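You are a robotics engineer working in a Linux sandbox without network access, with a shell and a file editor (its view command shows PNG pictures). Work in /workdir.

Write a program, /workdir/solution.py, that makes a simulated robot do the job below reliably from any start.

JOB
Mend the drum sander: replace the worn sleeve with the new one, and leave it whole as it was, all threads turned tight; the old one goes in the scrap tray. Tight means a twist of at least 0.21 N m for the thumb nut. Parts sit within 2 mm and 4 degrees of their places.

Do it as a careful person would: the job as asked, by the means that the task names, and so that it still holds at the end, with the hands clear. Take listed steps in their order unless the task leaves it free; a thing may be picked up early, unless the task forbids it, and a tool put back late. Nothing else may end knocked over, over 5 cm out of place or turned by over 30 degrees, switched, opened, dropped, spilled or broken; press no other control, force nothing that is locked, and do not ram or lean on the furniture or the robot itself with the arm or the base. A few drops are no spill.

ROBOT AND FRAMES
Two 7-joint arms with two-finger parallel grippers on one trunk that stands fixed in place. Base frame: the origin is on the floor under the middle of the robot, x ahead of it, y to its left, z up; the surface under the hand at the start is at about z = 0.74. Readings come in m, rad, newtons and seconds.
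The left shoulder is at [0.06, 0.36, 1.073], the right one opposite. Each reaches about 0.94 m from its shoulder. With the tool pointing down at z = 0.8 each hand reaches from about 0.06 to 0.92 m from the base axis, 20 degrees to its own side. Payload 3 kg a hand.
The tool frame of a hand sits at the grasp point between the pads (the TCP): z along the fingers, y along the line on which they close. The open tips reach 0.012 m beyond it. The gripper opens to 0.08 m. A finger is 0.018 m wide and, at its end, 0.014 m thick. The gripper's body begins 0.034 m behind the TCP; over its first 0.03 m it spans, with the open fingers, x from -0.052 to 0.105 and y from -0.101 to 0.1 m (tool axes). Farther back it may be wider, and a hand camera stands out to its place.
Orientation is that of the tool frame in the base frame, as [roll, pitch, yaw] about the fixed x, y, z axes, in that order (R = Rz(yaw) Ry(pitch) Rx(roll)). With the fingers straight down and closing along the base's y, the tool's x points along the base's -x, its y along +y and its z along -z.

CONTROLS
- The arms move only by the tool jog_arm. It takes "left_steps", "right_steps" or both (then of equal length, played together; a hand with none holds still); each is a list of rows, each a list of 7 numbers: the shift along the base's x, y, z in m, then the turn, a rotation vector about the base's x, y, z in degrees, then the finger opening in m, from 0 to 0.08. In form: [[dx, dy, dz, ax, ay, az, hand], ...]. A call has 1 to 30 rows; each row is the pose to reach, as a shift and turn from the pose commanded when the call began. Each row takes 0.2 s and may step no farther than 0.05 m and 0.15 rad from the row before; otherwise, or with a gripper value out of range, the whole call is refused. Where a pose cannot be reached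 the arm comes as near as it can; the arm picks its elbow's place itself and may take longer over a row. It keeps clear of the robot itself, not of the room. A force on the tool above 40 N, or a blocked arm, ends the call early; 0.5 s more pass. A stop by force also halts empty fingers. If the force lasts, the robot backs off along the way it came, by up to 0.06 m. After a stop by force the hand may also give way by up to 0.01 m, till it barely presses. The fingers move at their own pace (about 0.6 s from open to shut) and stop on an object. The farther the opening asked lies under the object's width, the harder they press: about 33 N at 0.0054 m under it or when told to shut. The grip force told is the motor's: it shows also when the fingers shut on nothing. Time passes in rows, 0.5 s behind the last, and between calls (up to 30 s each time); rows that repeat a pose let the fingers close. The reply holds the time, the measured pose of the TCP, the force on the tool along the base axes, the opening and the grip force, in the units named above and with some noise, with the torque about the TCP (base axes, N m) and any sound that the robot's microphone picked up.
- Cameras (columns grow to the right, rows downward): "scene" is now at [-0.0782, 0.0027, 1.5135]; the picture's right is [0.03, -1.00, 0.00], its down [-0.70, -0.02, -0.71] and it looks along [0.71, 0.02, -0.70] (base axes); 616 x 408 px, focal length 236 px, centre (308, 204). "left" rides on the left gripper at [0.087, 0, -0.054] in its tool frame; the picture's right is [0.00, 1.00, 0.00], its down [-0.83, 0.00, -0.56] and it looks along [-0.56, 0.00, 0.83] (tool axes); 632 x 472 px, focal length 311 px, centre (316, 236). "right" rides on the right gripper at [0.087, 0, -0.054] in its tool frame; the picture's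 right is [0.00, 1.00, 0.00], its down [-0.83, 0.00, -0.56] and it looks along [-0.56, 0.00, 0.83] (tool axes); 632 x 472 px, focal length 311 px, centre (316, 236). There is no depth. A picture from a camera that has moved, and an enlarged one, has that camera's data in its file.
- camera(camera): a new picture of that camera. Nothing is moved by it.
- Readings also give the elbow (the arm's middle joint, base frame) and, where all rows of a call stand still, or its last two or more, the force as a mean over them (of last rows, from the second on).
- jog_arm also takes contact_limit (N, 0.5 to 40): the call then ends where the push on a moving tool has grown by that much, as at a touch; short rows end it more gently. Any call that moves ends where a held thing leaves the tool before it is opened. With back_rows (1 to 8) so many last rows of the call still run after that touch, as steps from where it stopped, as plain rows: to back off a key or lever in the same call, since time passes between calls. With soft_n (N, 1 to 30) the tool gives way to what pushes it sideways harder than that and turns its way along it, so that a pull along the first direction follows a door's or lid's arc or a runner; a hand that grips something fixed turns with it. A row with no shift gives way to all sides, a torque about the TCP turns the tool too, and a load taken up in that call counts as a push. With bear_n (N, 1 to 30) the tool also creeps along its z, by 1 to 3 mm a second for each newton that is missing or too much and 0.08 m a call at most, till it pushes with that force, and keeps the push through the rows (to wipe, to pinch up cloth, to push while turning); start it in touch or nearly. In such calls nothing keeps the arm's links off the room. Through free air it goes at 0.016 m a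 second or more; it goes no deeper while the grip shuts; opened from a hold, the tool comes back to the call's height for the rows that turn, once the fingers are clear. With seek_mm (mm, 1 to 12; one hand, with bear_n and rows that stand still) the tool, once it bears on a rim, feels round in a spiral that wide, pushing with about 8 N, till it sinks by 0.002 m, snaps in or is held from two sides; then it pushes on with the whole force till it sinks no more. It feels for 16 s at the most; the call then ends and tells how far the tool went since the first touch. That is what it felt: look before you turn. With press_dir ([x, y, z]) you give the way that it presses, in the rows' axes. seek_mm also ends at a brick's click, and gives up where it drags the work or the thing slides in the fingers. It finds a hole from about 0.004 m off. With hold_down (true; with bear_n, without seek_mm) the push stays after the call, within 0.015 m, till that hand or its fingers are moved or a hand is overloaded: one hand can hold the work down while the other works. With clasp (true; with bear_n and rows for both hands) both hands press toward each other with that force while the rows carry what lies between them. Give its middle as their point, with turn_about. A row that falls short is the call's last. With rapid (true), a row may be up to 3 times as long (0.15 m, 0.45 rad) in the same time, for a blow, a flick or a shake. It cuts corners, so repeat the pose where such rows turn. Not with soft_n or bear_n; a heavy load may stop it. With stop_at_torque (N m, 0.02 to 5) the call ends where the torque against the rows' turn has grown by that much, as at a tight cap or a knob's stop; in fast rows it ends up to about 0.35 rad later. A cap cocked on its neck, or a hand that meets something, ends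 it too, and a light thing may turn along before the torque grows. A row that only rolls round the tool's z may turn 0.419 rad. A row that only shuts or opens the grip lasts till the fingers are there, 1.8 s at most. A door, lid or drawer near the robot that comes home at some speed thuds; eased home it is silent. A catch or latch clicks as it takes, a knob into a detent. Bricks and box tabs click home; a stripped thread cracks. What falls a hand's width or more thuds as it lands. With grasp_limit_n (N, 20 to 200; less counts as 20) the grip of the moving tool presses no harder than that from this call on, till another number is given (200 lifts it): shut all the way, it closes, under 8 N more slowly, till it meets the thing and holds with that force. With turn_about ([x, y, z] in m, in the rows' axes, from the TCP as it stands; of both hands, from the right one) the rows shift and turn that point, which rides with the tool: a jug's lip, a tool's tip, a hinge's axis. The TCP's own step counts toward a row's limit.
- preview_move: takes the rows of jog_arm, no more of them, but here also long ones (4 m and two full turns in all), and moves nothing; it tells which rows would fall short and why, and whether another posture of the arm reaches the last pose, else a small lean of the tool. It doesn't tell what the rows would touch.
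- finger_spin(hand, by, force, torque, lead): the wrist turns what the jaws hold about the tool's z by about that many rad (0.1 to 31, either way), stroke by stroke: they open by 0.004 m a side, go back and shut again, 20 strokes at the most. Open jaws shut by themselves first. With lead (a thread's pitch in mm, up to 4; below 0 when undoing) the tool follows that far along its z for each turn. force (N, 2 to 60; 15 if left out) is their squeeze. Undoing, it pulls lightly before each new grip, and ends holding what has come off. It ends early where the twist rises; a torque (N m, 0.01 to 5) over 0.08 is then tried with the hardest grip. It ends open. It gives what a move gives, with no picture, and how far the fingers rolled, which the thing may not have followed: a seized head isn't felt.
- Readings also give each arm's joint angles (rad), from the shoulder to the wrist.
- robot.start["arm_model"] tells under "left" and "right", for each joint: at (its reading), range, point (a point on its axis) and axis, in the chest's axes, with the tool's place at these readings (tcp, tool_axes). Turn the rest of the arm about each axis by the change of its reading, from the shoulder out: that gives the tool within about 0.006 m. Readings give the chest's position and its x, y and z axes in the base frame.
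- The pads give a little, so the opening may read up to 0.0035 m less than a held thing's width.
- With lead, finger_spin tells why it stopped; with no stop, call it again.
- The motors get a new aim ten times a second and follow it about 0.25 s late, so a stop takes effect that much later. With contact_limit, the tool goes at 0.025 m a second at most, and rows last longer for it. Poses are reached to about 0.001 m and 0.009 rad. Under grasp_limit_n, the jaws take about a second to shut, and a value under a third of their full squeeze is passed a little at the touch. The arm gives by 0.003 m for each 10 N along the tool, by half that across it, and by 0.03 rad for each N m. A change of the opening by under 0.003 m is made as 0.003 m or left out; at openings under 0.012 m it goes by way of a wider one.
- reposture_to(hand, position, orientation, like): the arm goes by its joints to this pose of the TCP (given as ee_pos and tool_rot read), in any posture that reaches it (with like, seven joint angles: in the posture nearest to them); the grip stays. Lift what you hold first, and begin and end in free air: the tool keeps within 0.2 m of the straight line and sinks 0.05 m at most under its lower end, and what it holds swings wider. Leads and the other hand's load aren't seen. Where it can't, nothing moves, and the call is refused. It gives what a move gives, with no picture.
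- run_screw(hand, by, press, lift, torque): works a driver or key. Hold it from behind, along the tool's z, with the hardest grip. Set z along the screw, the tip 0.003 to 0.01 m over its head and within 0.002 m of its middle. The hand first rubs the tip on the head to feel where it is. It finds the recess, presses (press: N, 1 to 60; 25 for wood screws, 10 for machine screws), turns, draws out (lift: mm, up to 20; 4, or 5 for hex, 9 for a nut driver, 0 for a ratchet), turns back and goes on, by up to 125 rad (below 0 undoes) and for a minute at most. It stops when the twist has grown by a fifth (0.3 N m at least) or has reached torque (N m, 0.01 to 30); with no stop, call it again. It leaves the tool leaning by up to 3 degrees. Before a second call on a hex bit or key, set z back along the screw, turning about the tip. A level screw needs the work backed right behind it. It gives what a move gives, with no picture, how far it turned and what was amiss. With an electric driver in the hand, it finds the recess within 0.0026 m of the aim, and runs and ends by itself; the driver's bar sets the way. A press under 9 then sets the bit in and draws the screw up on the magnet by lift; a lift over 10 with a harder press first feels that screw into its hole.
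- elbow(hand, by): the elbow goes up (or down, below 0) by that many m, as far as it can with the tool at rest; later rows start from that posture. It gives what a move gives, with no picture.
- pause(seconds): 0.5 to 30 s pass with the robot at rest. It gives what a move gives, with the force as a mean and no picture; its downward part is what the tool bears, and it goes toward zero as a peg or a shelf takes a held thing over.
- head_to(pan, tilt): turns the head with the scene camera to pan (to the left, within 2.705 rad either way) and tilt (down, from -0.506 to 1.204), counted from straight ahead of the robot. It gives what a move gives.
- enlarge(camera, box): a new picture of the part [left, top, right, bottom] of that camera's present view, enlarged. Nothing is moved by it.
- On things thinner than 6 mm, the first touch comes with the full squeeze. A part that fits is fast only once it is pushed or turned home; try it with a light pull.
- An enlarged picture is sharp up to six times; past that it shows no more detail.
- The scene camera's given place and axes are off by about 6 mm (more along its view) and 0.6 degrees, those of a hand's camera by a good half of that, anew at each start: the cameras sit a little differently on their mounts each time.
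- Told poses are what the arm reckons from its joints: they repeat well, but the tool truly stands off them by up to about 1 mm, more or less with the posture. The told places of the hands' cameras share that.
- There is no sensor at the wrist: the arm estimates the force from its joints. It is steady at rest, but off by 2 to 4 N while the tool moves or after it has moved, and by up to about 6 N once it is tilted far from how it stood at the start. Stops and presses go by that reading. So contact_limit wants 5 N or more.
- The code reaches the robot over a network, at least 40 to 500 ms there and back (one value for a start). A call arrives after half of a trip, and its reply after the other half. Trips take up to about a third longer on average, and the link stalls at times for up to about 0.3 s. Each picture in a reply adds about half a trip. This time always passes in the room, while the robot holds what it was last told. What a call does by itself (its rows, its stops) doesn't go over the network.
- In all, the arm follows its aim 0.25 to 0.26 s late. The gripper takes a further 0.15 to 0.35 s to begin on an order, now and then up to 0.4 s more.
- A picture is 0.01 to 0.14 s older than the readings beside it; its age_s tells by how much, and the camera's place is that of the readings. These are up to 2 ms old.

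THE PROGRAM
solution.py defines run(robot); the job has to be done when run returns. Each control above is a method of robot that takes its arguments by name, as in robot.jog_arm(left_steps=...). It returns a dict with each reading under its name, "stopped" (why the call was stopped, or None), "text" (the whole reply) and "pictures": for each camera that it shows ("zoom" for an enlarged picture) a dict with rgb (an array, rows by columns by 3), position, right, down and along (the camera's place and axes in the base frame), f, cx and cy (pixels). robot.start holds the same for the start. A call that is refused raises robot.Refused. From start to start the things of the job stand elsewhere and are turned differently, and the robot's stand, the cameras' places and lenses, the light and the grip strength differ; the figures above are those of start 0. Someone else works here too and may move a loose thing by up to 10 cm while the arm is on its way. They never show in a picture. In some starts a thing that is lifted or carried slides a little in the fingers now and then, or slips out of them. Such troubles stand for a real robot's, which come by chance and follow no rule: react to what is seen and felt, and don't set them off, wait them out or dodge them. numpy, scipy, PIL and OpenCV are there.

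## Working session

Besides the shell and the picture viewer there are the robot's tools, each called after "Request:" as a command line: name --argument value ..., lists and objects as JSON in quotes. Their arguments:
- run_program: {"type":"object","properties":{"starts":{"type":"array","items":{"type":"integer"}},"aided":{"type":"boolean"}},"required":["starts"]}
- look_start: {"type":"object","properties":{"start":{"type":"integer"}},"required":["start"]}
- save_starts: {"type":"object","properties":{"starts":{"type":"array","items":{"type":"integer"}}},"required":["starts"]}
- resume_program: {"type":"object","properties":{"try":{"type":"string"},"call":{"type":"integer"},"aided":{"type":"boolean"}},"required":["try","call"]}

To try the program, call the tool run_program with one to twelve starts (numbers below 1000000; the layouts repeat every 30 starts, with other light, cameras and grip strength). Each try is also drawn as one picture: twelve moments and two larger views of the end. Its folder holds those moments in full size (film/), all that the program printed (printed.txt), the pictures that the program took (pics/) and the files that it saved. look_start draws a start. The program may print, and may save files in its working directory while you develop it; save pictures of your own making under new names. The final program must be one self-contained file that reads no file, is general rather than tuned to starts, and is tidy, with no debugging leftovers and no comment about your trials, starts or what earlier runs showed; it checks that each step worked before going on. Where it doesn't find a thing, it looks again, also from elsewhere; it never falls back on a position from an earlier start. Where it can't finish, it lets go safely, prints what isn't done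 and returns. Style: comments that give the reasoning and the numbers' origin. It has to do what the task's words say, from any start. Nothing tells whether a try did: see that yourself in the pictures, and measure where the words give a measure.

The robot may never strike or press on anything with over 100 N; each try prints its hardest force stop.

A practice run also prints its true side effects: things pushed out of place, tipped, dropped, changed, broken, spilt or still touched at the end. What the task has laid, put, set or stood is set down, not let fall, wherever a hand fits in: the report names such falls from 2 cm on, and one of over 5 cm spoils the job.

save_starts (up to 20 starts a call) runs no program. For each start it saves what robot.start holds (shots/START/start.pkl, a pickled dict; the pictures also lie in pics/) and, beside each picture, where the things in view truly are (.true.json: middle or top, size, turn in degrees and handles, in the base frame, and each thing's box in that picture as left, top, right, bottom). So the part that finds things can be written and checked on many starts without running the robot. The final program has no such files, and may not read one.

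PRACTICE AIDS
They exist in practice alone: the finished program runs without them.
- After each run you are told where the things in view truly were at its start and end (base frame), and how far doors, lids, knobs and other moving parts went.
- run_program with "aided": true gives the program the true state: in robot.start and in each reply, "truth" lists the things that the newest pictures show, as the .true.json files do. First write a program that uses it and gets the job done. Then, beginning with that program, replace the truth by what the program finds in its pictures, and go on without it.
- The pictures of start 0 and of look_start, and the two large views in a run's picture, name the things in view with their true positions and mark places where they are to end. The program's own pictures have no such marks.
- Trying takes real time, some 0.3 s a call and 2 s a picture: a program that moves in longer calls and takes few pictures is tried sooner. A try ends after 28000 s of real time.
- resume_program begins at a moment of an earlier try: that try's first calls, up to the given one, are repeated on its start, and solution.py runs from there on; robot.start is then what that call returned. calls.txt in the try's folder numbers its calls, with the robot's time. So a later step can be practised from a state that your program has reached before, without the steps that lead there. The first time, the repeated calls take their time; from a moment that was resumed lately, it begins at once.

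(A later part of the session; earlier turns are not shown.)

View /workdir/runs/048_start330/film.png

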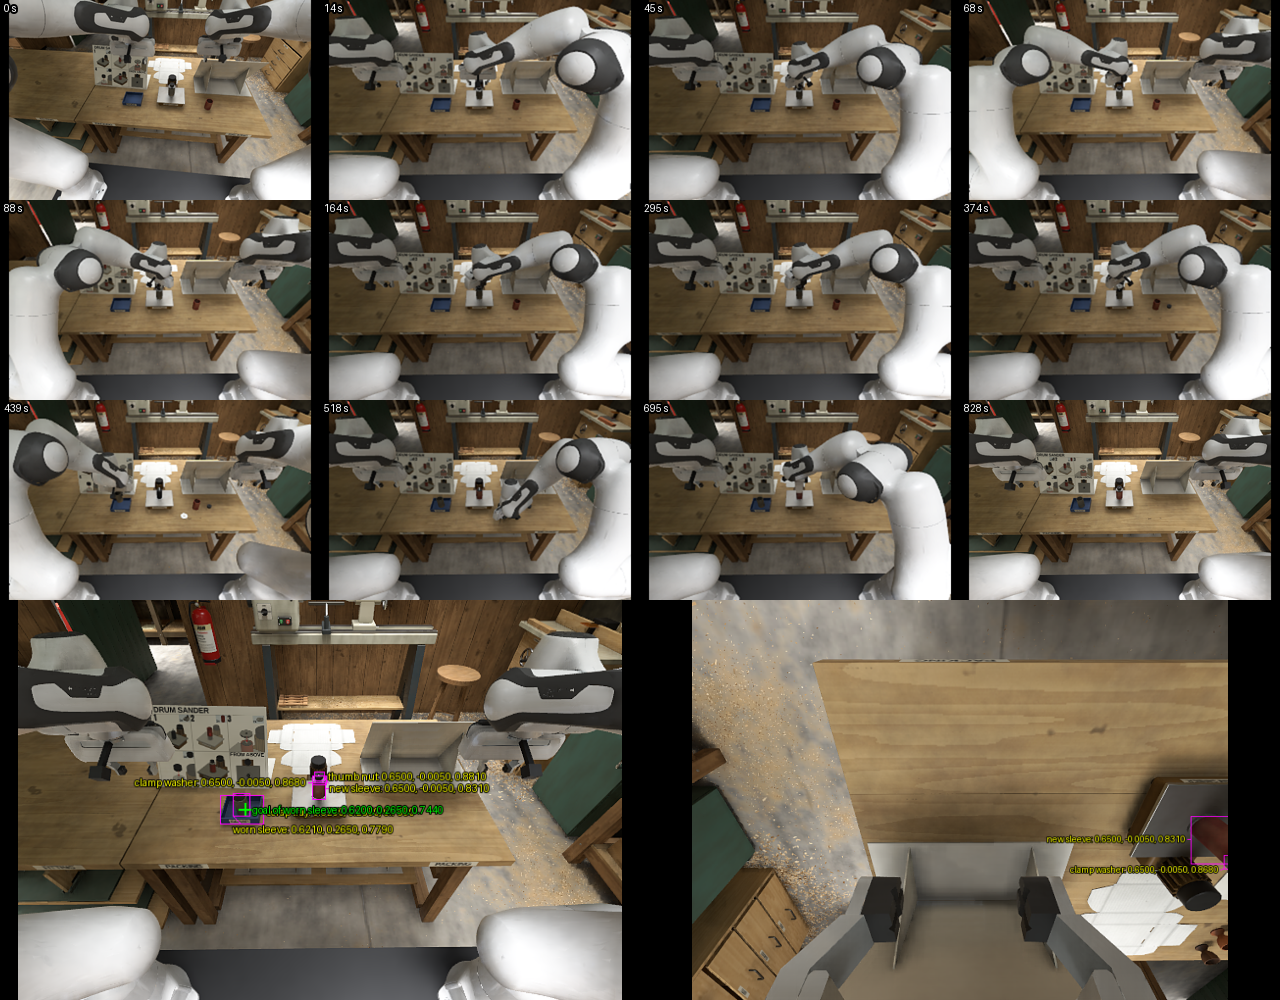

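View /workdir/runs/048_start336/film.png

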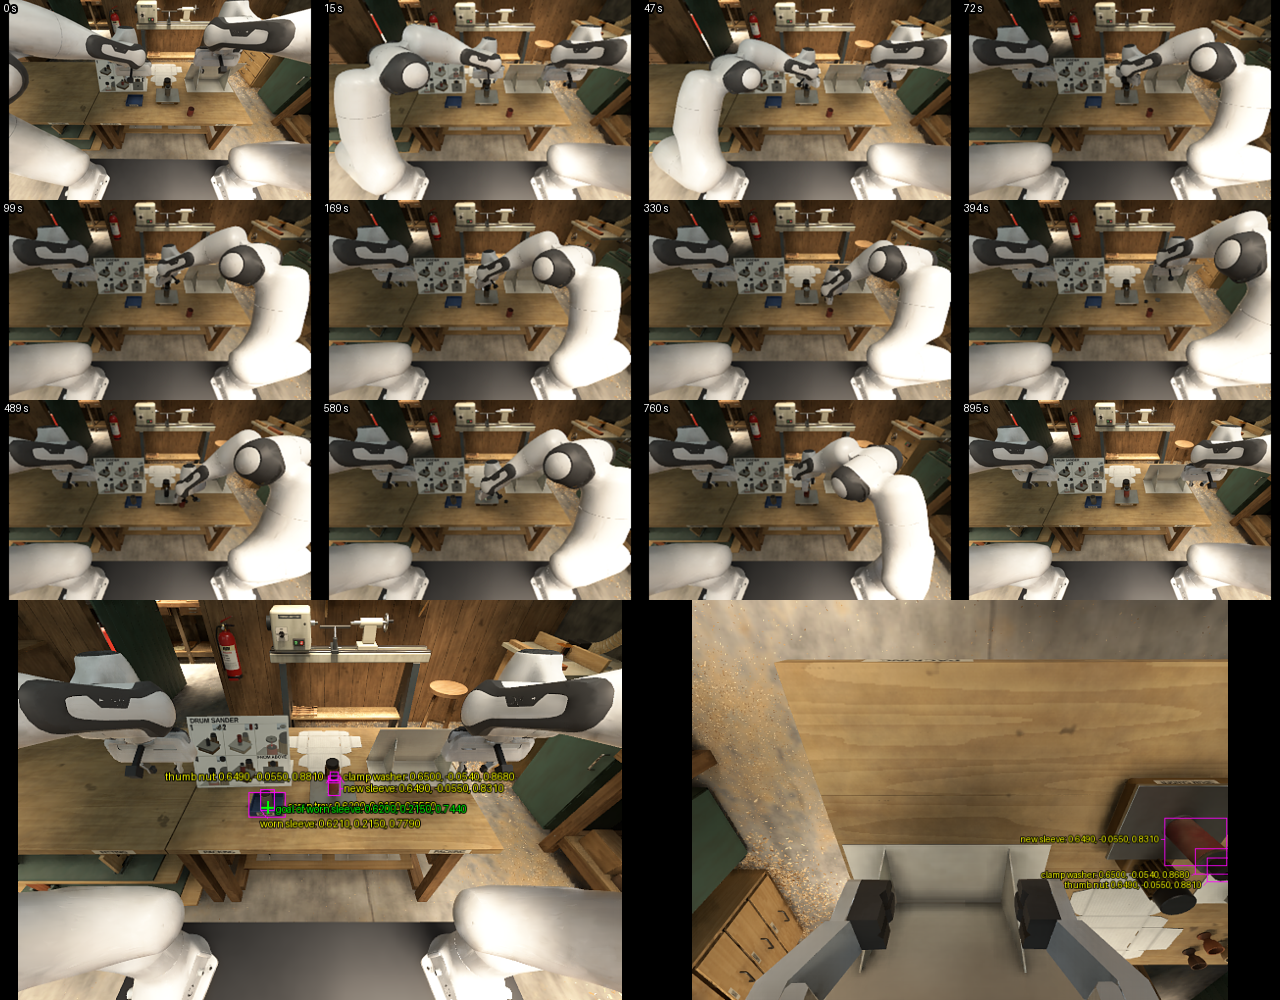

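View /workdir/runs/048_start337/film.png

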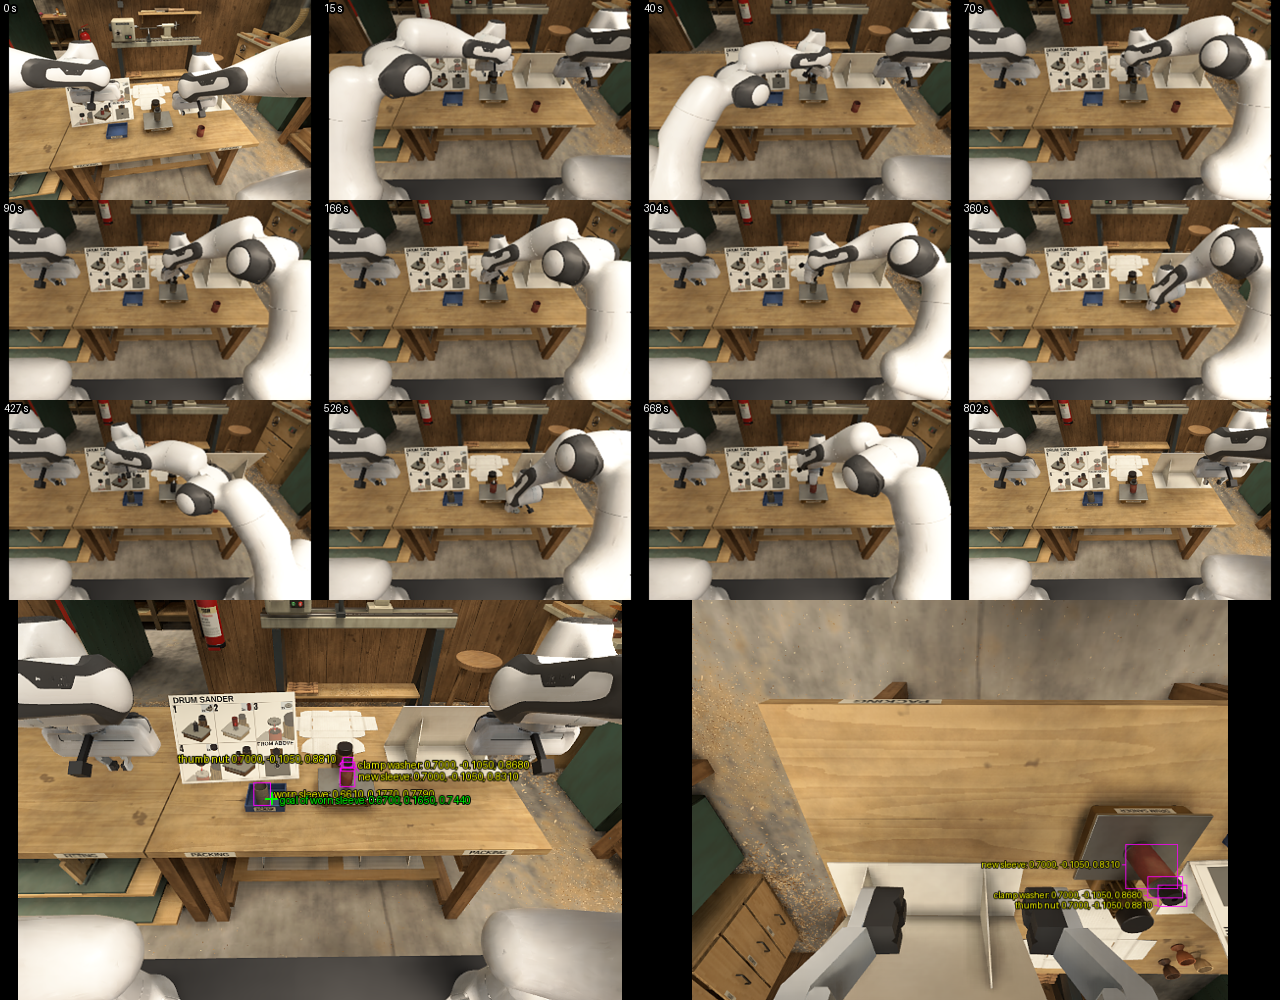

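```bash
cd /workdir && for s in 330 336 337; do echo == $s; ls runs/048_start$s; cat runs/048_start$s/printed.txt; grep -n -i -E "left the tool|thud|stopped" runs/048_start$s/calls.txt | head; done; head -20 runs/048_start337/calls.txt
```

```text
== 330
calls.txt
film
film.png
pics
printed.txt
solution.py
Trouble: stopped in row 8 (right hand): the held thing left the tool; the commanded pose is now the measured one
Trouble: the thumb nut is no longer where it was
Done: the new sleeve is on, the thumb nut is tight, and the worn sleeve is in the scrap tray.
== 336
calls.txt
film
film.png
pics
printed.txt
solution.py
Trouble: stopped in row 3 (right hand): the held thing left the tool; the commanded pose is now the measured one
Done: the new sleeve is on, the thumb nut is tight, and the worn sleeve is in the scrap tray.
== 337
calls.txt
film
film.png
pics
printed.txt
solution.py
Done: the new sleeve is on, the thumb nut is tight, and the worn sleeve is in the scrap tray.
1 0.1 s camera
2 0.3 s camera
3 3.1 s jog_arm
4 5.5 s jog_arm
5 6.8 s head_to
6 6.9 s camera
7 7.0 s enlarge
8 14.7 s jog_arm
9 14.8 s camera
10 18.1 s jog_arm
11 18.2 s enlarge
12 25.5 s jog_arm
13 28.9 s jog_arm
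14 29.0 s enlarge
15 33.2 s jog_arm
16 33.3 s enlarge
17 37.7 s jog_arm
18 37.8 s enlarge
19 40.0 s jog_arm
20 44.6 s jog_arm
```

```bash
cd /workdir && grep -n -i "tray" solution.py | head -80; ls runs/048_start337/pics | grep png | tr '\n' ' '
```

```text
4:tray, and the new sleeve, the washer and the nut go on, in the order that the sander's leaflet shows.
348:TRAY_FLOOR = 0.004
394:TRAY = [block(-0.055, 0.055, -0.065, 0.065, 0, 0.03)]
395:TRAY_WALLS = ([block(x, x + 0.004, -0.065, 0.065, 0, 0.03) for x in (-0.055, 0.051)]
746:        self.tray = None
763:    def in_tray(self, points):
764:        return self.tray is not None and np.all(np.abs(self.tray.inward(points)[..., :2]) < [0.051, 0.061], -1)
771:        return self.sander.p[2] + z + TRAY_FLOOR * self.in_tray(points)
777:        return things + ([(TRAY_WALLS, self.tray)] if self.tray else [])
932:    def find_tray(self, view):
933:        """Looks for the tray at the largest blue patches of the view; tells whether it is there."""
939:            pose, _ = locate(TRAY, guesses, view, [0.06, 0.06, 0], slack, step=0.004)
941:            pose, match = locate(TRAY, [pose], view, [0.014, 0.014, 0], slack, step=0.002, count=8)
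943:                self.tray = pose
1059:        self.bench.find_tray(self.open_view)
1227:    def find_tray(self):
1229:            if self.bench.find_tray(view):
1230:                return self.bench.tray
1231:        raise Trouble('the scrap tray is nowhere to be seen')
1310:        user = self.nearest_hand((self.bench.tray if hand.part is WORN else self.bench.sander).p)
1427:        if self.bench.tray is None:
1428:            self.find_tray()
1439:            if pose.p[2] < self.bench.sander.p[2] + 0.03 and not self.bench.in_tray(pose.p):
1447:        tray = self.find_tray()
1448:        hand = self.nearest_hand(self.bench.sander.p, tray.p)
1453:            pose = self.find(WORN, tray.p)
1456:            hand = self.fetch(WORN, tray.p, pose)
1457:        for _ in range(3):      # The tray may be moved while the hand is on its way.
1458:            self.hover(hand, WORN, tray.p + 0.03 * UP)
1459:            if not (self.bench.find_tray(hand.look()) or self.bench.find_tray(self.look_bench())):
1460:                raise Trouble('the scrap tray is no longer to be seen')
1461:            before, tray = tray, self.bench.tray
1462:            if np.linalg.norm(tray.p - before.p) < 0.02:
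1464:        pose = self.set_down(hand, [tray.outward([x, 0, TRAY_FLOOR]) for x in (0, -0.012)])
1465:        self.bench.find_tray(hand.look())
1467:            raise Trouble('the worn sleeve is not in the scrap tray')
1471:        return self.bench.in_tray(ends).all()
1539:             ('put the worn sleeve in the scrap tray', job.scrap_worn),
1548:    print('Done: the new sleeve is on, the thumb nut is tight, and the worn sleeve is in the scrap tray.')
000_left.png 000_right.png 000_scene.png 001_left.png 002_right.png 007_scene.png 008_zoom.png 011_left.png 013_zoom.png 017_zoom.png 020_zoom.png 022_zoom.png 033_right.png 036_zoom.png 040_zoom.png 043_zoom.png 045_zoom.png 052_zoom.png 055_zoom.png 064_zoom.png 071_zoom.png 077_zoom.png 084_zoom.png 085_zoom.png 089_zoom.png 095_zoom.png 099_zoom.png 108_zoom.png 109_zoom.png 115_zoom.png 120_zoom.png 121_zoom.png 125_zoom.png 134_zoom.png 138_right.png 142_zoom.png 148_zoom.png 149_right.png 152_zoom.png 156_zoom.png 165_zoom.png 166_zoom.png 170_zoom.png 176_zoom.png 180_zoom.png 189_zoom.png 193_zoom.png 194_zoom.png 203_zoom.png 206_zoom.png 210_zoom.png 217_zoom.png 220_zoom.png 221_zoom.png 229_zoom.png 233_zoom.png 237_zoom.png 245_zoom.png 249_zoom.png 250_zoom.png 260_zoom.png 267_zoom.png 273_zoom.png 281_zoom.png 287_zoom.png 
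```

```bash
cd /workdir && cat src/job.py
```

```text
# ---------------------------------------------------------------- The job

class Job:
    def __init__(self, robot):
        self.robot = robot
        readings = dict(robot.start)
        readings.update(robot.pause(seconds=0.5))  #DEV
        self.hands = [Hand(robot, side, readings) for side in ('left', 'right')]
        self.active = None          # One hand works at a time; the other waits aside.
        self.bench = None
        self.scene = self.open_view = None
        self.scene_mount = Pose()
        self.failed_grasps = []
        self.seat_z = {}            # The seat's height as each arm reckons it.

    # Getting about

    def rise(self, hand):
        if hand.aim.p[2] < self.bench.clear_z - 0.003:
            hand.move(Pose([*hand.aim.p[:2], self.bench.clear_z], hand.aim.R))

    def make_way_for(self, hand):
        if self.active not in (None, hand):
            self.rest(self.active)
        self.active = hand

    def travel(self, hand, goal):
        """Takes the hand over all that is in its way, and down to the goal."""
        self.make_way_for(hand)
        if hand.aim.is_near(Pose([*goal.p[:2], hand.aim.p[2]], goal.R), 0.004, 0.1):
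            hand.move(goal, STRIKE_SAFE)
            return
        stops = [goal]
        if not self.bench.passes_leaflets(hand, hand.way(goal, 0.012)):     # Draw back, and do the turning there.
            x = self.bench.sander.p[0] - 0.08
            stops = [Pose([min(x, end.p[0]), end.p[1], self.bench.z], end.R) for end in (hand.aim, goal)] + stops
        for stop in stops:
            if hand.part:
                hand.follow(self.bench.low_way(hand, hand.way(stop, 0.012)))
            else:
                self.rise(hand)
                hand.move(Pose([*stop.p[:2], max(stop.p[2], self.bench.clear_z)], stop.R))
        if not hand.aim.is_near(goal, 0.001, 0.01):
            hand.move(goal, STRIKE_SAFE)

    def hover(self, hand, part, point, used=()):
        with suppress(OutOfReach):      # For a look, near is good enough.
            self.travel(hand, self.bench.viewpoint(hand, part, point, used))

    def rest(self, hand):
        """Parks the hand high at its own side, out of the other's way and of the scene camera's view."""
        goal = Pose([0.45, -0.42 * hand.inward, 1.08], down(0))
        if self.active is hand:
            self.travel(hand, goal)
            self.active = None
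        else:
            hand.move(goal)

    def nearest_hand(self, *points):
        """The hand that best reaches all the points, or at least the first."""
        def strain(hand):
            stretches = [hand.stretch(Pose(point, down(0))) for point in points]
            return stretches[0] > REACH - 0.01, max(stretches)
        return min(self.hands, key=strain)

    def first_in_reach(self, hand, choices):
        self.make_way_for(hand)
        for tool, pose in islice(choices, 12):
            if hand.reaches(tool, self.bench.clear_z):
                return tool, pose
        return None

    def seat_pose(self, hand, height=0.0):
        return Pose([*self.bench.sander.p[:2], self.seat_z[hand] + height])

    def work_pose(self, hand, height):
        return Pose(self.seat_pose(hand, height).p, hand.upright(WORK_YAW))

    # Looking

    def look_bench(self, middle=None, half_width=0.45):
        """The scene camera's view, enlarged to the bench from its front edge to behind the sander."""
        middle = self.bench.sander.p if middle is None else middle
        area = hull([block(-0.27, 0.15, -half_width, half_width, BENCH_Z, BENCH_Z + 0.12)], Pose([*middle[:2], 0]))
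        reply = self.robot.enlarge(camera='scene', box=self.scene.box_around(area))
        return View(reply['pictures']['zoom'], self.scene_mount)

    def take_stock(self, parts):
        """Looks over the bench while a hand is at the spindle, where its arm hides little."""
        self.open_view = self.look_bench()
        self.bench.find_tray(self.open_view)
        for part in parts:
            for pose, _ in self.bench.search(part, self.open_view, *self.bench.area, 0.004, [0])[:1]:
                self.bench.loose[part] = pose

    def find_sander(self):
        """Searches the arms' working range with the scene camera, turning the head if need be."""
        for pan in (0, 0.3, -0.3):
            self.robot.head_to(pan=pan, tilt=0.8)
            self.scene_mount = Pose()
            self.scene = View(self.robot.camera(camera='scene')['pictures']['scene'])
            middle = np.array([0.68, 0.8 * pan, BENCH_Z + SEAT])
            guesses = [Pose(middle, turn(yaw * DEG * UP)) for yaw in range(-40, 41, 8)]
            pose, match = locate(HOUSING + STACK, guesses, self.look_bench(middle), [0.2, 0.3, 0],
                                 [0.02, 0.02, 0.001, 1e-3, 1e-3, 0.1], step=0.006)
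            dbg('sander', pose.p, rotvec_of(pose.R), round(match, 2))  #DEV
            if match > GOOD:
                return Pose(pose.p, turn(rotvec_of(pose.R) * UP))
        raise Trouble('the sander is not to be seen')

    def overlook(self, hand, shape, depth, screens=()):
        """Finds the whole sander with the hand's camera, also if it was pushed by 10 cm; gives view and pose."""
        sander = self.bench.sander
        for back, side in ((0.06, 0.0), (0.03, 0.06), (0.1, -0.04)):
            self.travel(hand, hand.within_reach(Pose(sander.p + [-back, -side * hand.inward, 0.185], down(0))))
            view = hand.look()
            view.screens += screens
            for yaws, spread, step, enough in (([0], 0.04, 0.003, GOOD), (range(-30, 31, 5), 0.12, 0.005, FAIR)):
                pose, match = locate(shape, [sander * Pose(R=turn(yaw * DEG * UP)) for yaw in yaws], view,
                                     [spread, spread, depth], [0.01, 0.01, depth + 1e-4, 0.004, 0.004, 0.1], step=step)
                dbg('overlook', pose.p, rotvec_of(pose.R), round(match, 2))  #DEV
                if match > enough:
                    return view, Pose(pose.p, turn(rotvec_of(pose.R) * UP))
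        raise Trouble(f'the {hand.side} camera does not find the sander')

    def sander_has_moved(self, hand):
        """Finds the sander anew, since it stands loose on the bench. From above that is good to 3 mm."""
        before = self.bench.sander
        _, pose = self.overlook(hand, HOUSING, 0.0, [(STACK, before)])
        moved = np.linalg.norm((pose.p - before.p)[:2]) > 0.005
        if moved:
            self.bench.sander = Pose([*pose.p[:2], before.p[2]], pose.R)
        return moved

    def calibrate(self, hand):
        """Measures the spindle's place and the true place of the hand's camera together.

        The camera's error turns with the hand and the spindle does not, so views from four sides tell
        them apart. Only the height stays open, and that is felt on top of the nut.
        """
        far, sander = self.overlook(hand, HOUSING + STACK, 0.015)
        over = (NUT_TOP + TIP + 0.022) * UP     # The height is still uncertain by 1 cm.
        views, seen = [], []
        for yaw in (-50, 205, 125, 40):
            hand.move(Pose(sander.p + over, hand.upright(yaw)), STRIKE_SAFE)
            view = hand.look(hull(STACK, sander, 0.012))
            pose, match = locate(STACK, spun(sander), view, [0.024, 0.024, 0.006], [0.01] * 3 + [0.006, 0.006, 1])
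            dbg('near', pose.p, round(match, 2))  #DEV
            if match > GOOD:
                views.append(view)
                seen.append(pose)
        if len(views) < 3:
            raise Trouble(f'the {hand.side} camera does not see the spindle clearly')
        # The place as seen is the true place less the camera's offset, turned into the base frame.
        rows = np.vstack([np.c_[np.eye(3), -view.told.R] for view in views])
        axis = sander.p + np.linalg.lstsq(rows, np.concatenate([pose.p - sander.p for pose in seen]), rcond=0.1)[0][:3]
        hand.opening = 0.015    # Both fingertips then come down on the knob, either side of its bore.
        hand.move(Pose(axis + over, hand.aim.R))
        axis[2] = hand.touch(0.045) - NUT_TOP
        offset = np.mean([(axis - pose.p) @ view.told.R for view, pose in zip(views, seen)], 0)
        for view in [far] + views:
            view.frame = view.told * Pose(offset)
        pose, match = fit(STACK, Pose(axis, turn(rotvec_of(seen[-1].R) * UP)), [far] + views,
                          [0.003, 0.003, 1e-6, 0.001, 0.001, 1], mount_slack=[0.004] * 3 + [0.006] * 3, reach=0.0015)
        mount = far.told.inverse() * far.frame
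        dbg('calibrated', hand.side, pose.p, round(match, 2), mount.p, rotvec_of(mount.R))  #DEV
        if np.linalg.norm(mount.p) > 0.02:
            raise Trouble('the thumb nut was not felt where it was seen')
        hand.mount, self.seat_z[hand] = mount, pose.p[2]
        self.bench.sander = Pose(pose.p, sander.R)

    def find_spindle(self, hand, part):
        """Brings the held part over the spindle, high enough to see past it, and measures the spindle's place."""
        for _ in range(2):
            self.travel(hand, self.work_pose(hand, STUD_TOP + hand.held.p[2] + 0.03))
            guess = self.seat_pose(hand)
            view = hand.look(hull(part.beneath, guess, 0.006))
            pose, match = locate(part.beneath, [guess], view, [0.008, 0.008, 0],
                                 [0.005, 0.005, 1e-4, 1e-3, 1e-3, 1e-6], step=0.001, play=PLAY)
            dbg('spindle', pose.p, pose.p - guess.p, round(match, 2))  #DEV
            if match > FAIR:
                if part not in SLEEVES:     # What sits on the spindle has play; the stud itself is the surer mark.
                    stud, match = fit(STUD, pose, [view], [0.0005, 0.0005] + [1e-6] * 4, reach=0.0007)
                    dbg('  stud', stud.p - guess.p, round(match, 2))  #DEV
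                    pose = stud if match > GOOD else pose
                self.bench.sander.p[:2] = pose.outward(part.mouth * UP)[:2]
                return
            if not self.sander_has_moved(hand):
                break
        raise Trouble(f'the spindle does not look ready for the {part.name}')

    def on_spindle(self, hand, part):
        """The part's pose if it is on the spindle, at any height, else None."""
        hand.opening = part.width + SPARE
        half = (part.mouth - part.seat) / 2
        for _ in range(2):
            self.travel(hand, self.work_pose(hand, part.mouth + max(part.height, 0.015) + TIP + 0.005))
            guess = self.seat_pose(hand, part.seat + half)
            view = hand.look(np.vstack([hull(part.shape, guess.shifted(z * UP), 0.01) for z in (-half, half)]))
            view.screens += [] if part is NUT else [(STUD, self.seat_pose(hand))]
            for rock in (0.003, 0.1):
                pose, match = locate(part.shape, part.spins(guess), view, [0.005, 0.005, half + 0.001],
                                     [0.002, 0.002, 0.003, rock, rock, 1.0 if part.sided else 1e-6], step=0.001)
                dbg('on_spindle', part.name, pose.p - self.seat_pose(hand, part.seat).p, pose.R[:2, 2] / DEG, round(match, 2))  #DEV
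                # A rim beneath can pass for the part, but only for one that would be sunk below its seat.
                if match > GOOD and self.over_seat(hand, part, pose) > -0.003:
                    return pose
            if not self.sander_has_moved(hand):
                break
        return None

    def over_seat(self, hand, part, pose):
        return pose.p[2] - self.seat_z[hand] - part.seat

    def look_closer(self, hand, part, point, used=()):
        """The part's pose and match if the hand's camera finds it near this point, in any attitude, else None, 0."""
        self.hover(hand, part, point, used)
        view = hand.look(point + (part.width + 0.035) * np.r_[np.eye(3), -np.eye(3)])
        # With one edge on the flange a part tilts by 5 degrees.
        tilts = dict.fromkeys([*part.rests, 5, *range(15, 180 if part.sided else 90, 15)])
        return next(iter(self.bench.search(part, view, point, [0.044, 0.044], 0.002, tilts)), (None, 0))

    def bench_views(self, part):
        """Views of the bench, each one more trouble to get than the one before."""
        for _ in range(2):      # The part may be moved while the hand is on its way to it.
            yield self.look_bench()
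        self.stand_clear()
        sander = self.bench.sander
        for y in (0, -0.38, 0.38):
            yield self.look_bench(sander.p + [0, y, 0], 0.2)
        for y in (-0.3, 0.3):
            point = sander.p + [-0.1, y, -SEAT]
            hand = self.nearest_hand(point)
            self.hover(hand, part, point)
            yield hand.look()

    def leads(self, part):
        """Points where the part may lie: its last place, what wider views suggest, and what the sander hides."""
        if part in self.bench.loose:
            yield part.middle(self.bench.loose[part])
        for view in self.bench_views(part):
            for pose, _ in self.bench.search(part, view, *self.bench.area, 0.004, part.rests)[:3]:
                yield part.middle(pose)
        for side, (x, y) in product((-1, 1), HIDING_PLACES):
            point = self.bench.sander.outward([x, side * y, 0])
            yield np.array([*point[:2], self.bench.level(part, point) + 0.01])

    def find(self, part, bound_for):
        """The pose of a part that is off the spindle, as seen from close by."""
        checked, best, best_match = [], None, 0
        for point in self.leads(part):
            used = [tool for other, tool in checked if np.linalg.norm(point - other) < 0.015]
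            if len(used) < 2:       # Glare on the steel table can hide a part from one side.
                hand = self.nearest_hand(point, bound_for)
                pose, match = self.look_closer(hand, part, point, used)
                checked.append((point, hand.aim))
                if match > best_match:
                    best, best_match = pose, match
                if match > SURE:
                    break
        if best is None:
            raise Trouble(f'the {part.name} is nowhere to be seen')
        self.bench.loose[part] = best
        return best

    def find_tray(self):
        for view in self.bench_views(WORN):
            if self.bench.find_tray(view):
                return self.bench.tray
        raise Trouble('the scrap tray is nowhere to be seen')

    # Handling

    def grip(self, hand, part, pose, goal):
        """From just before the part, goes round it and shuts the fingers on it."""
        if hand.feel(goal.p[2] + 0.002, 10, 0.004, goal.R[:, 2]) and hand.pose.p[2] > goal.p[2] + 0.004:
            raise Trouble(f'the fingers met something on the way to the {part.name}')
        hand.settle(goal)
        hand.shut(part, pose)

    def pick_up(self, part, lying, bound_for):
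        """Takes a part that lies about, and lifts it; returns the hand that has it."""
        def failures(grasp):
            return sum(grasp[0].is_near(tool, 0.01, 20 * DEG) for tool in self.failed_grasps)
< truncated lines 287-298 >
...     self.travel(hand, goal * Pose(-before * UP))
        view = hand.look(hull(part.shape, pose, 0.01))
        view.screens += self.bench.others(part)
        rocked = [pose * Pose(R=turn(tilt)) for tilt in grid([4 * DEG, 4 * DEG, 0], 4 * DEG)]
        for guesses, lift, rock in (([pose], 0.0, 0.003), (rocked, 0.003, 0.1)):
            again, match = locate(part.shape, guesses, view, [0.006, 0.006, lift],
                                  [0.005, 0.005, 0.001, rock, rock, 0.3 if part.sided else 1e-6])
            dbg('pick_up', part.name, again.p - pose.p, round(match, 2), truth(part, again))  #DEV
            if match > GOOD:
                break
        else:
            if unscreened(view, outline(part.shape, pose, view)[0]).mean() > 0.7:
                raise Trouble(f'the {part.name} is no longer where it was')
            again = pose    # Something hides it from this side; the grip will tell whether it is there.
        goal = goal.shifted((part.middle(again) - part.middle(pose)) * [1, 1, 0])
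        hand.move(goal * Pose((0.008 - before) * UP), STRIKE_SAFE)
        self.bench.loose.pop(part, None)
        self.grip(hand, part, again, goal)
        self.failed_grasps.pop()
        hand.move(hand.aim.shifted(0.025 * goal.R[:, 2] / goal.R[2, 2]))
        return hand

    def fetch(self, part, bound_for, lying=None):
        """Gets the part upright into a hand that reaches its goal, setting it down between grips as needed."""
        for _ in range(5):
            hand = self.pick_up(part, lying or self.find(part, bound_for), bound_for)
            if hand.see_load() and hand.holds_straight() and hand.stretch(Pose(bound_for, down(0))) < REACH - 0.005:
                return hand
            lying = self.lay_down(hand)
        raise Trouble(f'the {part.name} does not come upright into the fingers')

    def set_down(self, hand, places):
        """Sets the held part down at one of the places; returns its pose as it is then seen, or None."""
        part = hand.part
        for _ in range(3):      # If the part slides on the way, the hand has to stand otherwise.
            choice = self.first_in_reach(hand, self.bench.landings(hand, places))
            if not choice:
                raise Trouble(f'there is no room to set the {part.name} down')
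            goal, pose = choice
            self.travel(hand, goal.shifted(0.025 * UP))
            made_out = hand.see_load()
            if np.linalg.norm((goal * hand.held).p - pose.p) < 0.002:
                break
        if hand.lower((pose * hand.held.inverse()).p[2], 6) > 0.006 and made_out:
            raise Trouble(f'the {part.name} met something on its way down')
        hand.release()
        self.bench.loose[part] = pose
        hand.move(hand.aim.shifted(0.04 * UP), STRIKE_SAFE)
        seen, _ = self.look_closer(hand, part, part.middle(pose))
        self.bench.loose[part] = seen or pose
        return seen

    def lay_down(self, hand):
        """Sets the held part down on the bench, where the hand that is to use it can take it."""
        user = self.nearest_hand((self.bench.tray if hand.part is WORN else self.bench.sander).p)
        if np.linalg.norm((hand.pose.p - self.bench.sander.p)[:2]) < 0.02:
            self.take_stock(self.bench.loose.keys() & {NEW})
        return self.set_down(hand, self.bench.bare_places(self.open_view, hand.pose.p, [hand, user]))

    def face_flats(self, hand, pose):
        """Puts the open fingers by two of the nut's flats, where they can twist it hardest."""
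        work = hand.upright(WORK_YAW)
        x, y, _ = work[:, 1] @ pose.R
        goal = Pose(pose.p + (NUT.waist + 0.004) * UP, turn(-wrapped(np.arctan2(y, x), 36 * DEG) * UP) @ work)
        hand.move(goal, STRIKE_SAFE)
        hand.settle(goal)

    def unscrew(self, hand, pose):
        """Turns the nut until it is off its thread and held. The hand drifts, so it is centred every two turns."""
        force = 25
        for _ in range(8):
            self.face_flats(hand, pose)
            hand.spin(by=-4 * np.pi, force=force, lead=-PITCH)
            if hand.opening == 0:
                hand.part, hand.held = NUT, Pose((NUT.waist + 0.004) * UP, FINGERS_DOWN)
                return
            before, pose = pose, self.look_at_nut(hand)
            if pose.p[2] < before.p[2] + 0.001:     # It has not risen: the fingers slipped on it.
                force = 60
        raise Trouble('the thumb nut does not come off')

    def look_at_nut(self, hand):
        """Draws the fingers back from the nut after turning it, and returns its pose."""
        hand.opening = NUT.width + SPARE
        hand.move(self.work_pose(hand, STUD_TOP + NUT.height + TIP + 0.005))
        pose = self.on_spindle(hand, NUT)
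        if pose is None:
            raise Trouble('the thumb nut has left the spindle')
        return pose

    def take_off(self, hand, part, pose):
        if part is NUT:
            self.unscrew(hand, pose)
        else:
            # The tips must stay above the washer's lower face, or they would meet the sleeve,
            # and the palm must stay above the stud.
            z = max(pose.p[2] + max(part.waist + 0.003, TIP + 0.0005), self.seat_z[hand] + STUD_TOP - PALM)
            hand.move(Pose([*pose.p[:2], hand.aim.p[2]], hand.aim.R))
            self.grip(hand, part, pose, Pose([*pose.p[:2], z], hand.aim.R))
        if hand.feel(self.seat_z[hand] + STUD_TOP + hand.held.p[2] + 0.008, 30, 0.004):
            raise Trouble(f'the {part.name} does not come off')
        hand.move(Pose(hand.aim.p, hand.upright(WORK_YAW)))
        if not hand.see_load():
            raise Trouble(f'the {part.name} is not to be made out in the fingers')

    def slide_on(self, hand):
        """Lowers the held part over the spindle and lets it go there."""
        part = hand.part
        for _ in range(4):
            self.find_spindle(hand, part)
            if not (hand.see_load() and hand.holds_straight()):
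                raise Trouble(f'the {part.name} has slid in the fingers')
            # The nut rests on the thread's first turn, 8 mm over its seat. A sleeve can be led down
            # only till the stud nears the palm, and slides the last few mm by itself.
            home = max(part.seat + (0.008 if part is NUT else 0), STUD_TOP - PALM - hand.held.p[2] + 0.004)
            goal = self.work_pose(hand, home) * Pose(R=FINGERS_DOWN) * hand.held.inverse()
            mouth = goal.shifted((part.mouth + 0.003 - home) * UP)
            hand.move(Pose([*mouth.p[:2], hand.aim.p[2]], mouth.R))
            if not hand.feel(mouth.p[2], 8, 0.004):
                hand.settle(mouth)
            short = hand.lower(goal.p[2], 20, 0.003) if part is NEW else hand.lower(goal.p[2], 7, 0.0015)
            dbg('inserted', part.name, hand.pose.p - goal.p)  #DEV
            # A sleeve that binds when it is half on is better pressed home than pulled at.
            if short < (0.025 if part is NEW else 0.003) or hand.feel(mouth.p[2] + 0.003, 15, 0.004):
                hand.release()
                hand.move(hand.aim.shifted(0.035 * UP), STRIKE_SAFE)
                return
        raise Trouble(f'the {part.name} does not go onto the spindle')

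    def press_home(self, hand, part):
        """Pushes a part down the spindle with both fingertips on its rim."""
        hand.opening = 0.032
        hand.move(hand.aim)
        hand.lower(self.seat_z[hand] + part.seat + part.height + TIP - 0.003, 28)

    def let_go(self):
        """Frees the working hand after trouble, without letting anything fall."""
        hand = self.active
        if hand is None:
            return
        if hand.part:
            hand.jog([hand.aim] * 4)    # Fingers that have lost their load need this long to shut.
            foot = self.bench.sander.inward((hand.pose * hand.held).p)
            threaded = np.hypot(*foot[:2]) < 0.005 and foot[2] < hand.part.mouth - 0.004
            if hand.gap > 0.004 and not threaded:
                try:
                    self.lay_down(hand)
                except (Trouble, self.robot.Refused):
                    if hand.part and hand.gap > 0.004:
                        hand.lower(self.bench.z + TIP, 8, 0.004)
            if hand.part and np.hypot(*foot[:2]) > 0.04:    # It is likeliest to be found right below.
                below = [*hand.pose.p[:2], self.bench.level(hand.part, hand.pose.p)]
                self.bench.loose[hand.part] = Pose(below)
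        if hand.part:
            hand.release()
        self.rise(hand)

    # The steps. Each one looks first how things stand, so it can be run again after any trouble.

    def survey(self):
        for hand in self.hands:
            self.rest(hand)
        roughly = self.find_sander()
        self.bench = Bench(roughly)
        for hand in sorted(self.hands, key=lambda hand: hand is self.nearest_hand(roughly.p)):
            hand.mount = Pose()
            self.calibrate(hand)
        # The sander's measured place corrects the scene camera, whose errors come to 3 cm at the most.
        error = self.bench.sander.p - roughly.p
        self.scene_mount = Pose(error @ self.scene.told.R if np.linalg.norm(error) < 0.045 else (0, 0, 0))
        self.take_stock([NEW])
        # The sander is not taken apart till all that the job needs has been seen.
        if self.bench.tray is None:
            self.find_tray()
        if NEW not in self.bench.loose:
            self.find(NEW, roughly.p)

    def lay_aside(self, part):
        hand = self.nearest_hand(self.bench.sander.p)
        pose = self.on_spindle(hand, part)
        if pose:
            self.take_off(hand, part, pose)
        else:
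            pose = self.find(part, self.bench.sander.p)
            if pose.p[2] < self.bench.sander.p[2] + 0.03 and not self.bench.in_tray(pose.p):
                return      # It is out of the way where it lies.
            hand = self.pick_up(part, pose, self.bench.sander.p)
            hand.see_load()
        if self.lay_down(hand) is None:
            raise Trouble(f'the {part.name} is not where it was laid')

    def scrap_worn(self):
        tray = self.find_tray()
        hand = self.nearest_hand(self.bench.sander.p, tray.p)
        pose = self.on_spindle(hand, WORN)
        if pose:
            self.take_off(hand, WORN, pose)
        else:
            pose = self.find(WORN, tray.p)
            if self.is_scrapped(pose):
                return
            hand = self.fetch(WORN, tray.p, pose)
        for _ in range(3):      # The tray may be moved while the hand is on its way.
            self.hover(hand, WORN, tray.p + 0.03 * UP)
            if not (self.bench.find_tray(hand.look()) or self.bench.find_tray(self.look_bench())):
                raise Trouble('the scrap tray is no longer to be seen')
            before, tray = tray, self.bench.tray
            if np.linalg.norm(tray.p - before.p) < 0.02:
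                break
        pose = self.set_down(hand, [tray.outward([x, 0, TRAY_FLOOR]) for x in (0, -0.012)])
        self.bench.find_tray(hand.look())
        if pose is None or not self.is_scrapped(pose):
            raise Trouble('the worn sleeve is not in the scrap tray')

    def is_scrapped(self, pose):
        ends = pose.outward([[0, 0, 0], [0, 0, WORN.height]])
        return self.bench.in_tray(ends).all()

    def put_on(self, part):
        """Gets the part onto the spindle; returns the hand that did it and the part's pose."""
        hand = self.nearest_hand(self.bench.sander.p)
        pose = None if part in self.bench.loose else self.on_spindle(hand, part)
        if pose is None:
            hand = self.fetch(part, self.bench.sander.p)
            self.slide_on(hand)
            pose = self.on_spindle(hand, part)
        if pose is None:
            raise Trouble(f'the {part.name} is not on the spindle')
        return hand, pose

    def seat(self, part):
        hand, pose = self.put_on(part)
        if self.over_seat(hand, part, pose) > 0.0015:
            self.press_home(hand, part)
            pose = self.on_spindle(hand, part)
            if pose and self.over_seat(hand, part, pose) > 0.002:
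                self.take_off(hand, part, pose)
            if pose is None or hand.part:
                raise Trouble(f'the {part.name} does not go down to its seat')

    def screw_on_nut(self):
        """Turns the nut down till it has borne TIGHT in two separate grips and is seen to sit on the washer."""
        hand, pose = self.put_on(NUT)
        tight = jammed = 0
        for _ in range(12):
            self.face_flats(hand, pose)
            # Half a turn more than is left, but three at the most, after which the hand is centred anew.
            turns = np.clip(1000 * self.over_seat(hand, NUT, pose) / PITCH, 0, 2.5) + 0.5
            resists = hand.spin(by=float(2 * np.pi * turns), force=20, lead=PITCH, torque=TIGHT)
            pose = self.look_at_nut(hand)
            seated = self.over_seat(hand, NUT, pose) < 0.0015
            tight += resists and seated
            jammed += resists and not seated
            if tight == 2:
                return
            if jammed == 2:     # It sits askew on the thread, so begin afresh.
                self.take_off(hand, NUT, pose)
                break
        raise Trouble('the thumb nut does not come down tight')

    def stand_clear(self):
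        self.make_way_for(None)

    def attempt(self, step):
        """Runs a step till it works. A part may slip more than once, hence six tries."""
        troubles = (Trouble, self.robot.Refused, ValueError, cv2.error)    # The last two: a fit has degenerated.
        for _ in range(6):
            try:
                step()
                return True
            except troubles as trouble:
                print('Trouble:', trouble)
                dbg('TROUBLE', repr(trouble))  #DEV
            try:
                self.let_go()
            except troubles as trouble:
                print('Trouble in letting go:', trouble)
                dbg('TROUBLE', repr(trouble))  #DEV
        return False


def run(robot):
    robot = Spy(robot)  #DEV
    job = Job(robot)
    steps = [('find the sander', job.survey),
             ('take off the thumb nut', lambda: job.lay_aside(NUT)),
             ('take off the washer', lambda: job.lay_aside(WASHER)),
             ('put the worn sleeve in the scrap tray', job.scrap_worn),
             ('put on the new sleeve', lambda: job.seat(NEW)),
             ('put on the washer', lambda: job.seat(WASHER)),
             ('screw the thumb nut tight', job.screw_on_nut),
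             ('take the hands clear', job.stand_clear)]
    steps = resumed(job, steps)  #DEV
    for number, (_, step) in enumerate(steps):
        dbg('STEP', _); SPY['step'] = _  #DEV
        if not job.attempt(step):
            print('Not done:', '; '.join(name for name, _ in steps[number:]))
            return
    print('Done: the new sleeve is on, the thumb nut is tight, and the worn sleeve is in the scrap tray.')
```

```bash
cd /workdir && python3 -c "
from PIL import Image
d='runs/048_start337/pics/'
n=['134_zoom','138_right','142_zoom','148_zoom','149_right','152_zoom']
W=Image.new('RGB',(1500,760))
for i,k in enumerate(n):
    im=Image.open(d+k+'.png').convert('RGB'); im.thumbnail((500,380)); W.paste(im,((i%3)*500,(i//3)*380))
W.save('pics/m337_tray.png')
"; ls runs/048_start337/film; sed -n 112,142p runs/048_start337/calls.txt; sed -n 925,950p solution.py
```

```text
00_0s.png
01_15s.png
02_40s.png
03_70s.png
04_90s.png
05_166s.png
06_304s.png
07_360s.png
08_427s.png
09_526s.png
10_668s.png
11_802s.png
112 397.4 s enlarge
113 404.5 s jog_arm
114 407.5 s jog_arm
115 407.6 s camera
116 408.4 s preview_move
117 413.5 s jog_arm
118 414.5 s jog_arm
119 414.6 s enlarge
120 418.5 s jog_arm
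121 420.1 s jog_arm
122 421.9 s jog_arm
123 423.9 s jog_arm
124 425.7 s jog_arm
125 425.8 s enlarge
126 427.1 s camera
127 433.1 s jog_arm
128 433.3 s enlarge
129 435.4 s preview_move
130 436.4 s jog_arm
131 439.8 s jog_arm
132 439.9 s enlarge
133 441.1 s jog_arm
134 443.7 s jog_arm
135 444.7 s jog_arm
136 445.7 s jog_arm
137 446.7 s jog_arm
138 448.7 s jog_arm
139 449.9 s jog_arm
140 450.0 s enlarge
141 450.3 s enlarge
142 450.9 s preview_move
        found.sort(key=lambda result: -result[1])
        best = []
        for pose, match in found:
            if match > GOOD and all(np.linalg.norm(part.middle(pose) - part.middle(p)) > 0.02 for p, _ in best):
                best.append((pose, match))
        return best

    def find_tray(self, view):
        """Looks for the tray at the largest blue patches of the view; tells whether it is there."""
        _, labels, stats, _ = cv2.connectedComponentsWithStats(is_blue(view.rgb).astype(np.uint8))
        for label in 1 + np.argsort(-stats[1:, cv2.CC_STAT_AREA])[:3]:
            middle = np.median(view.on_level(np.argwhere(labels == label)[:, ::-1], self.z + 0.015), 0)
            guesses = [Pose([*middle[:2], self.z], turn(yaw * DEG * UP)) for yaw in range(-90, 90, 6)]
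            slack = [0.01, 0.01, 0.001, 1e-3, 1e-3, 0.2]
            pose, _ = locate(TRAY, guesses, view, [0.06, 0.06, 0], slack, step=0.004)
            # The walls' inner edges run close beside the outer ones; a finer search tells them apart.
            pose, match = locate(TRAY, [pose], view, [0.014, 0.014, 0], slack, step=0.002, count=8)
            if match > GOOD:
                self.tray = pose
                return True
        return False

    def bare_places(self, view, point, hands):
        """Places that show bare wood for 45 mm around and that the hands reach.

        The best are near the point, roomy, and far from the front edge, over which a fallen part might roll.
```

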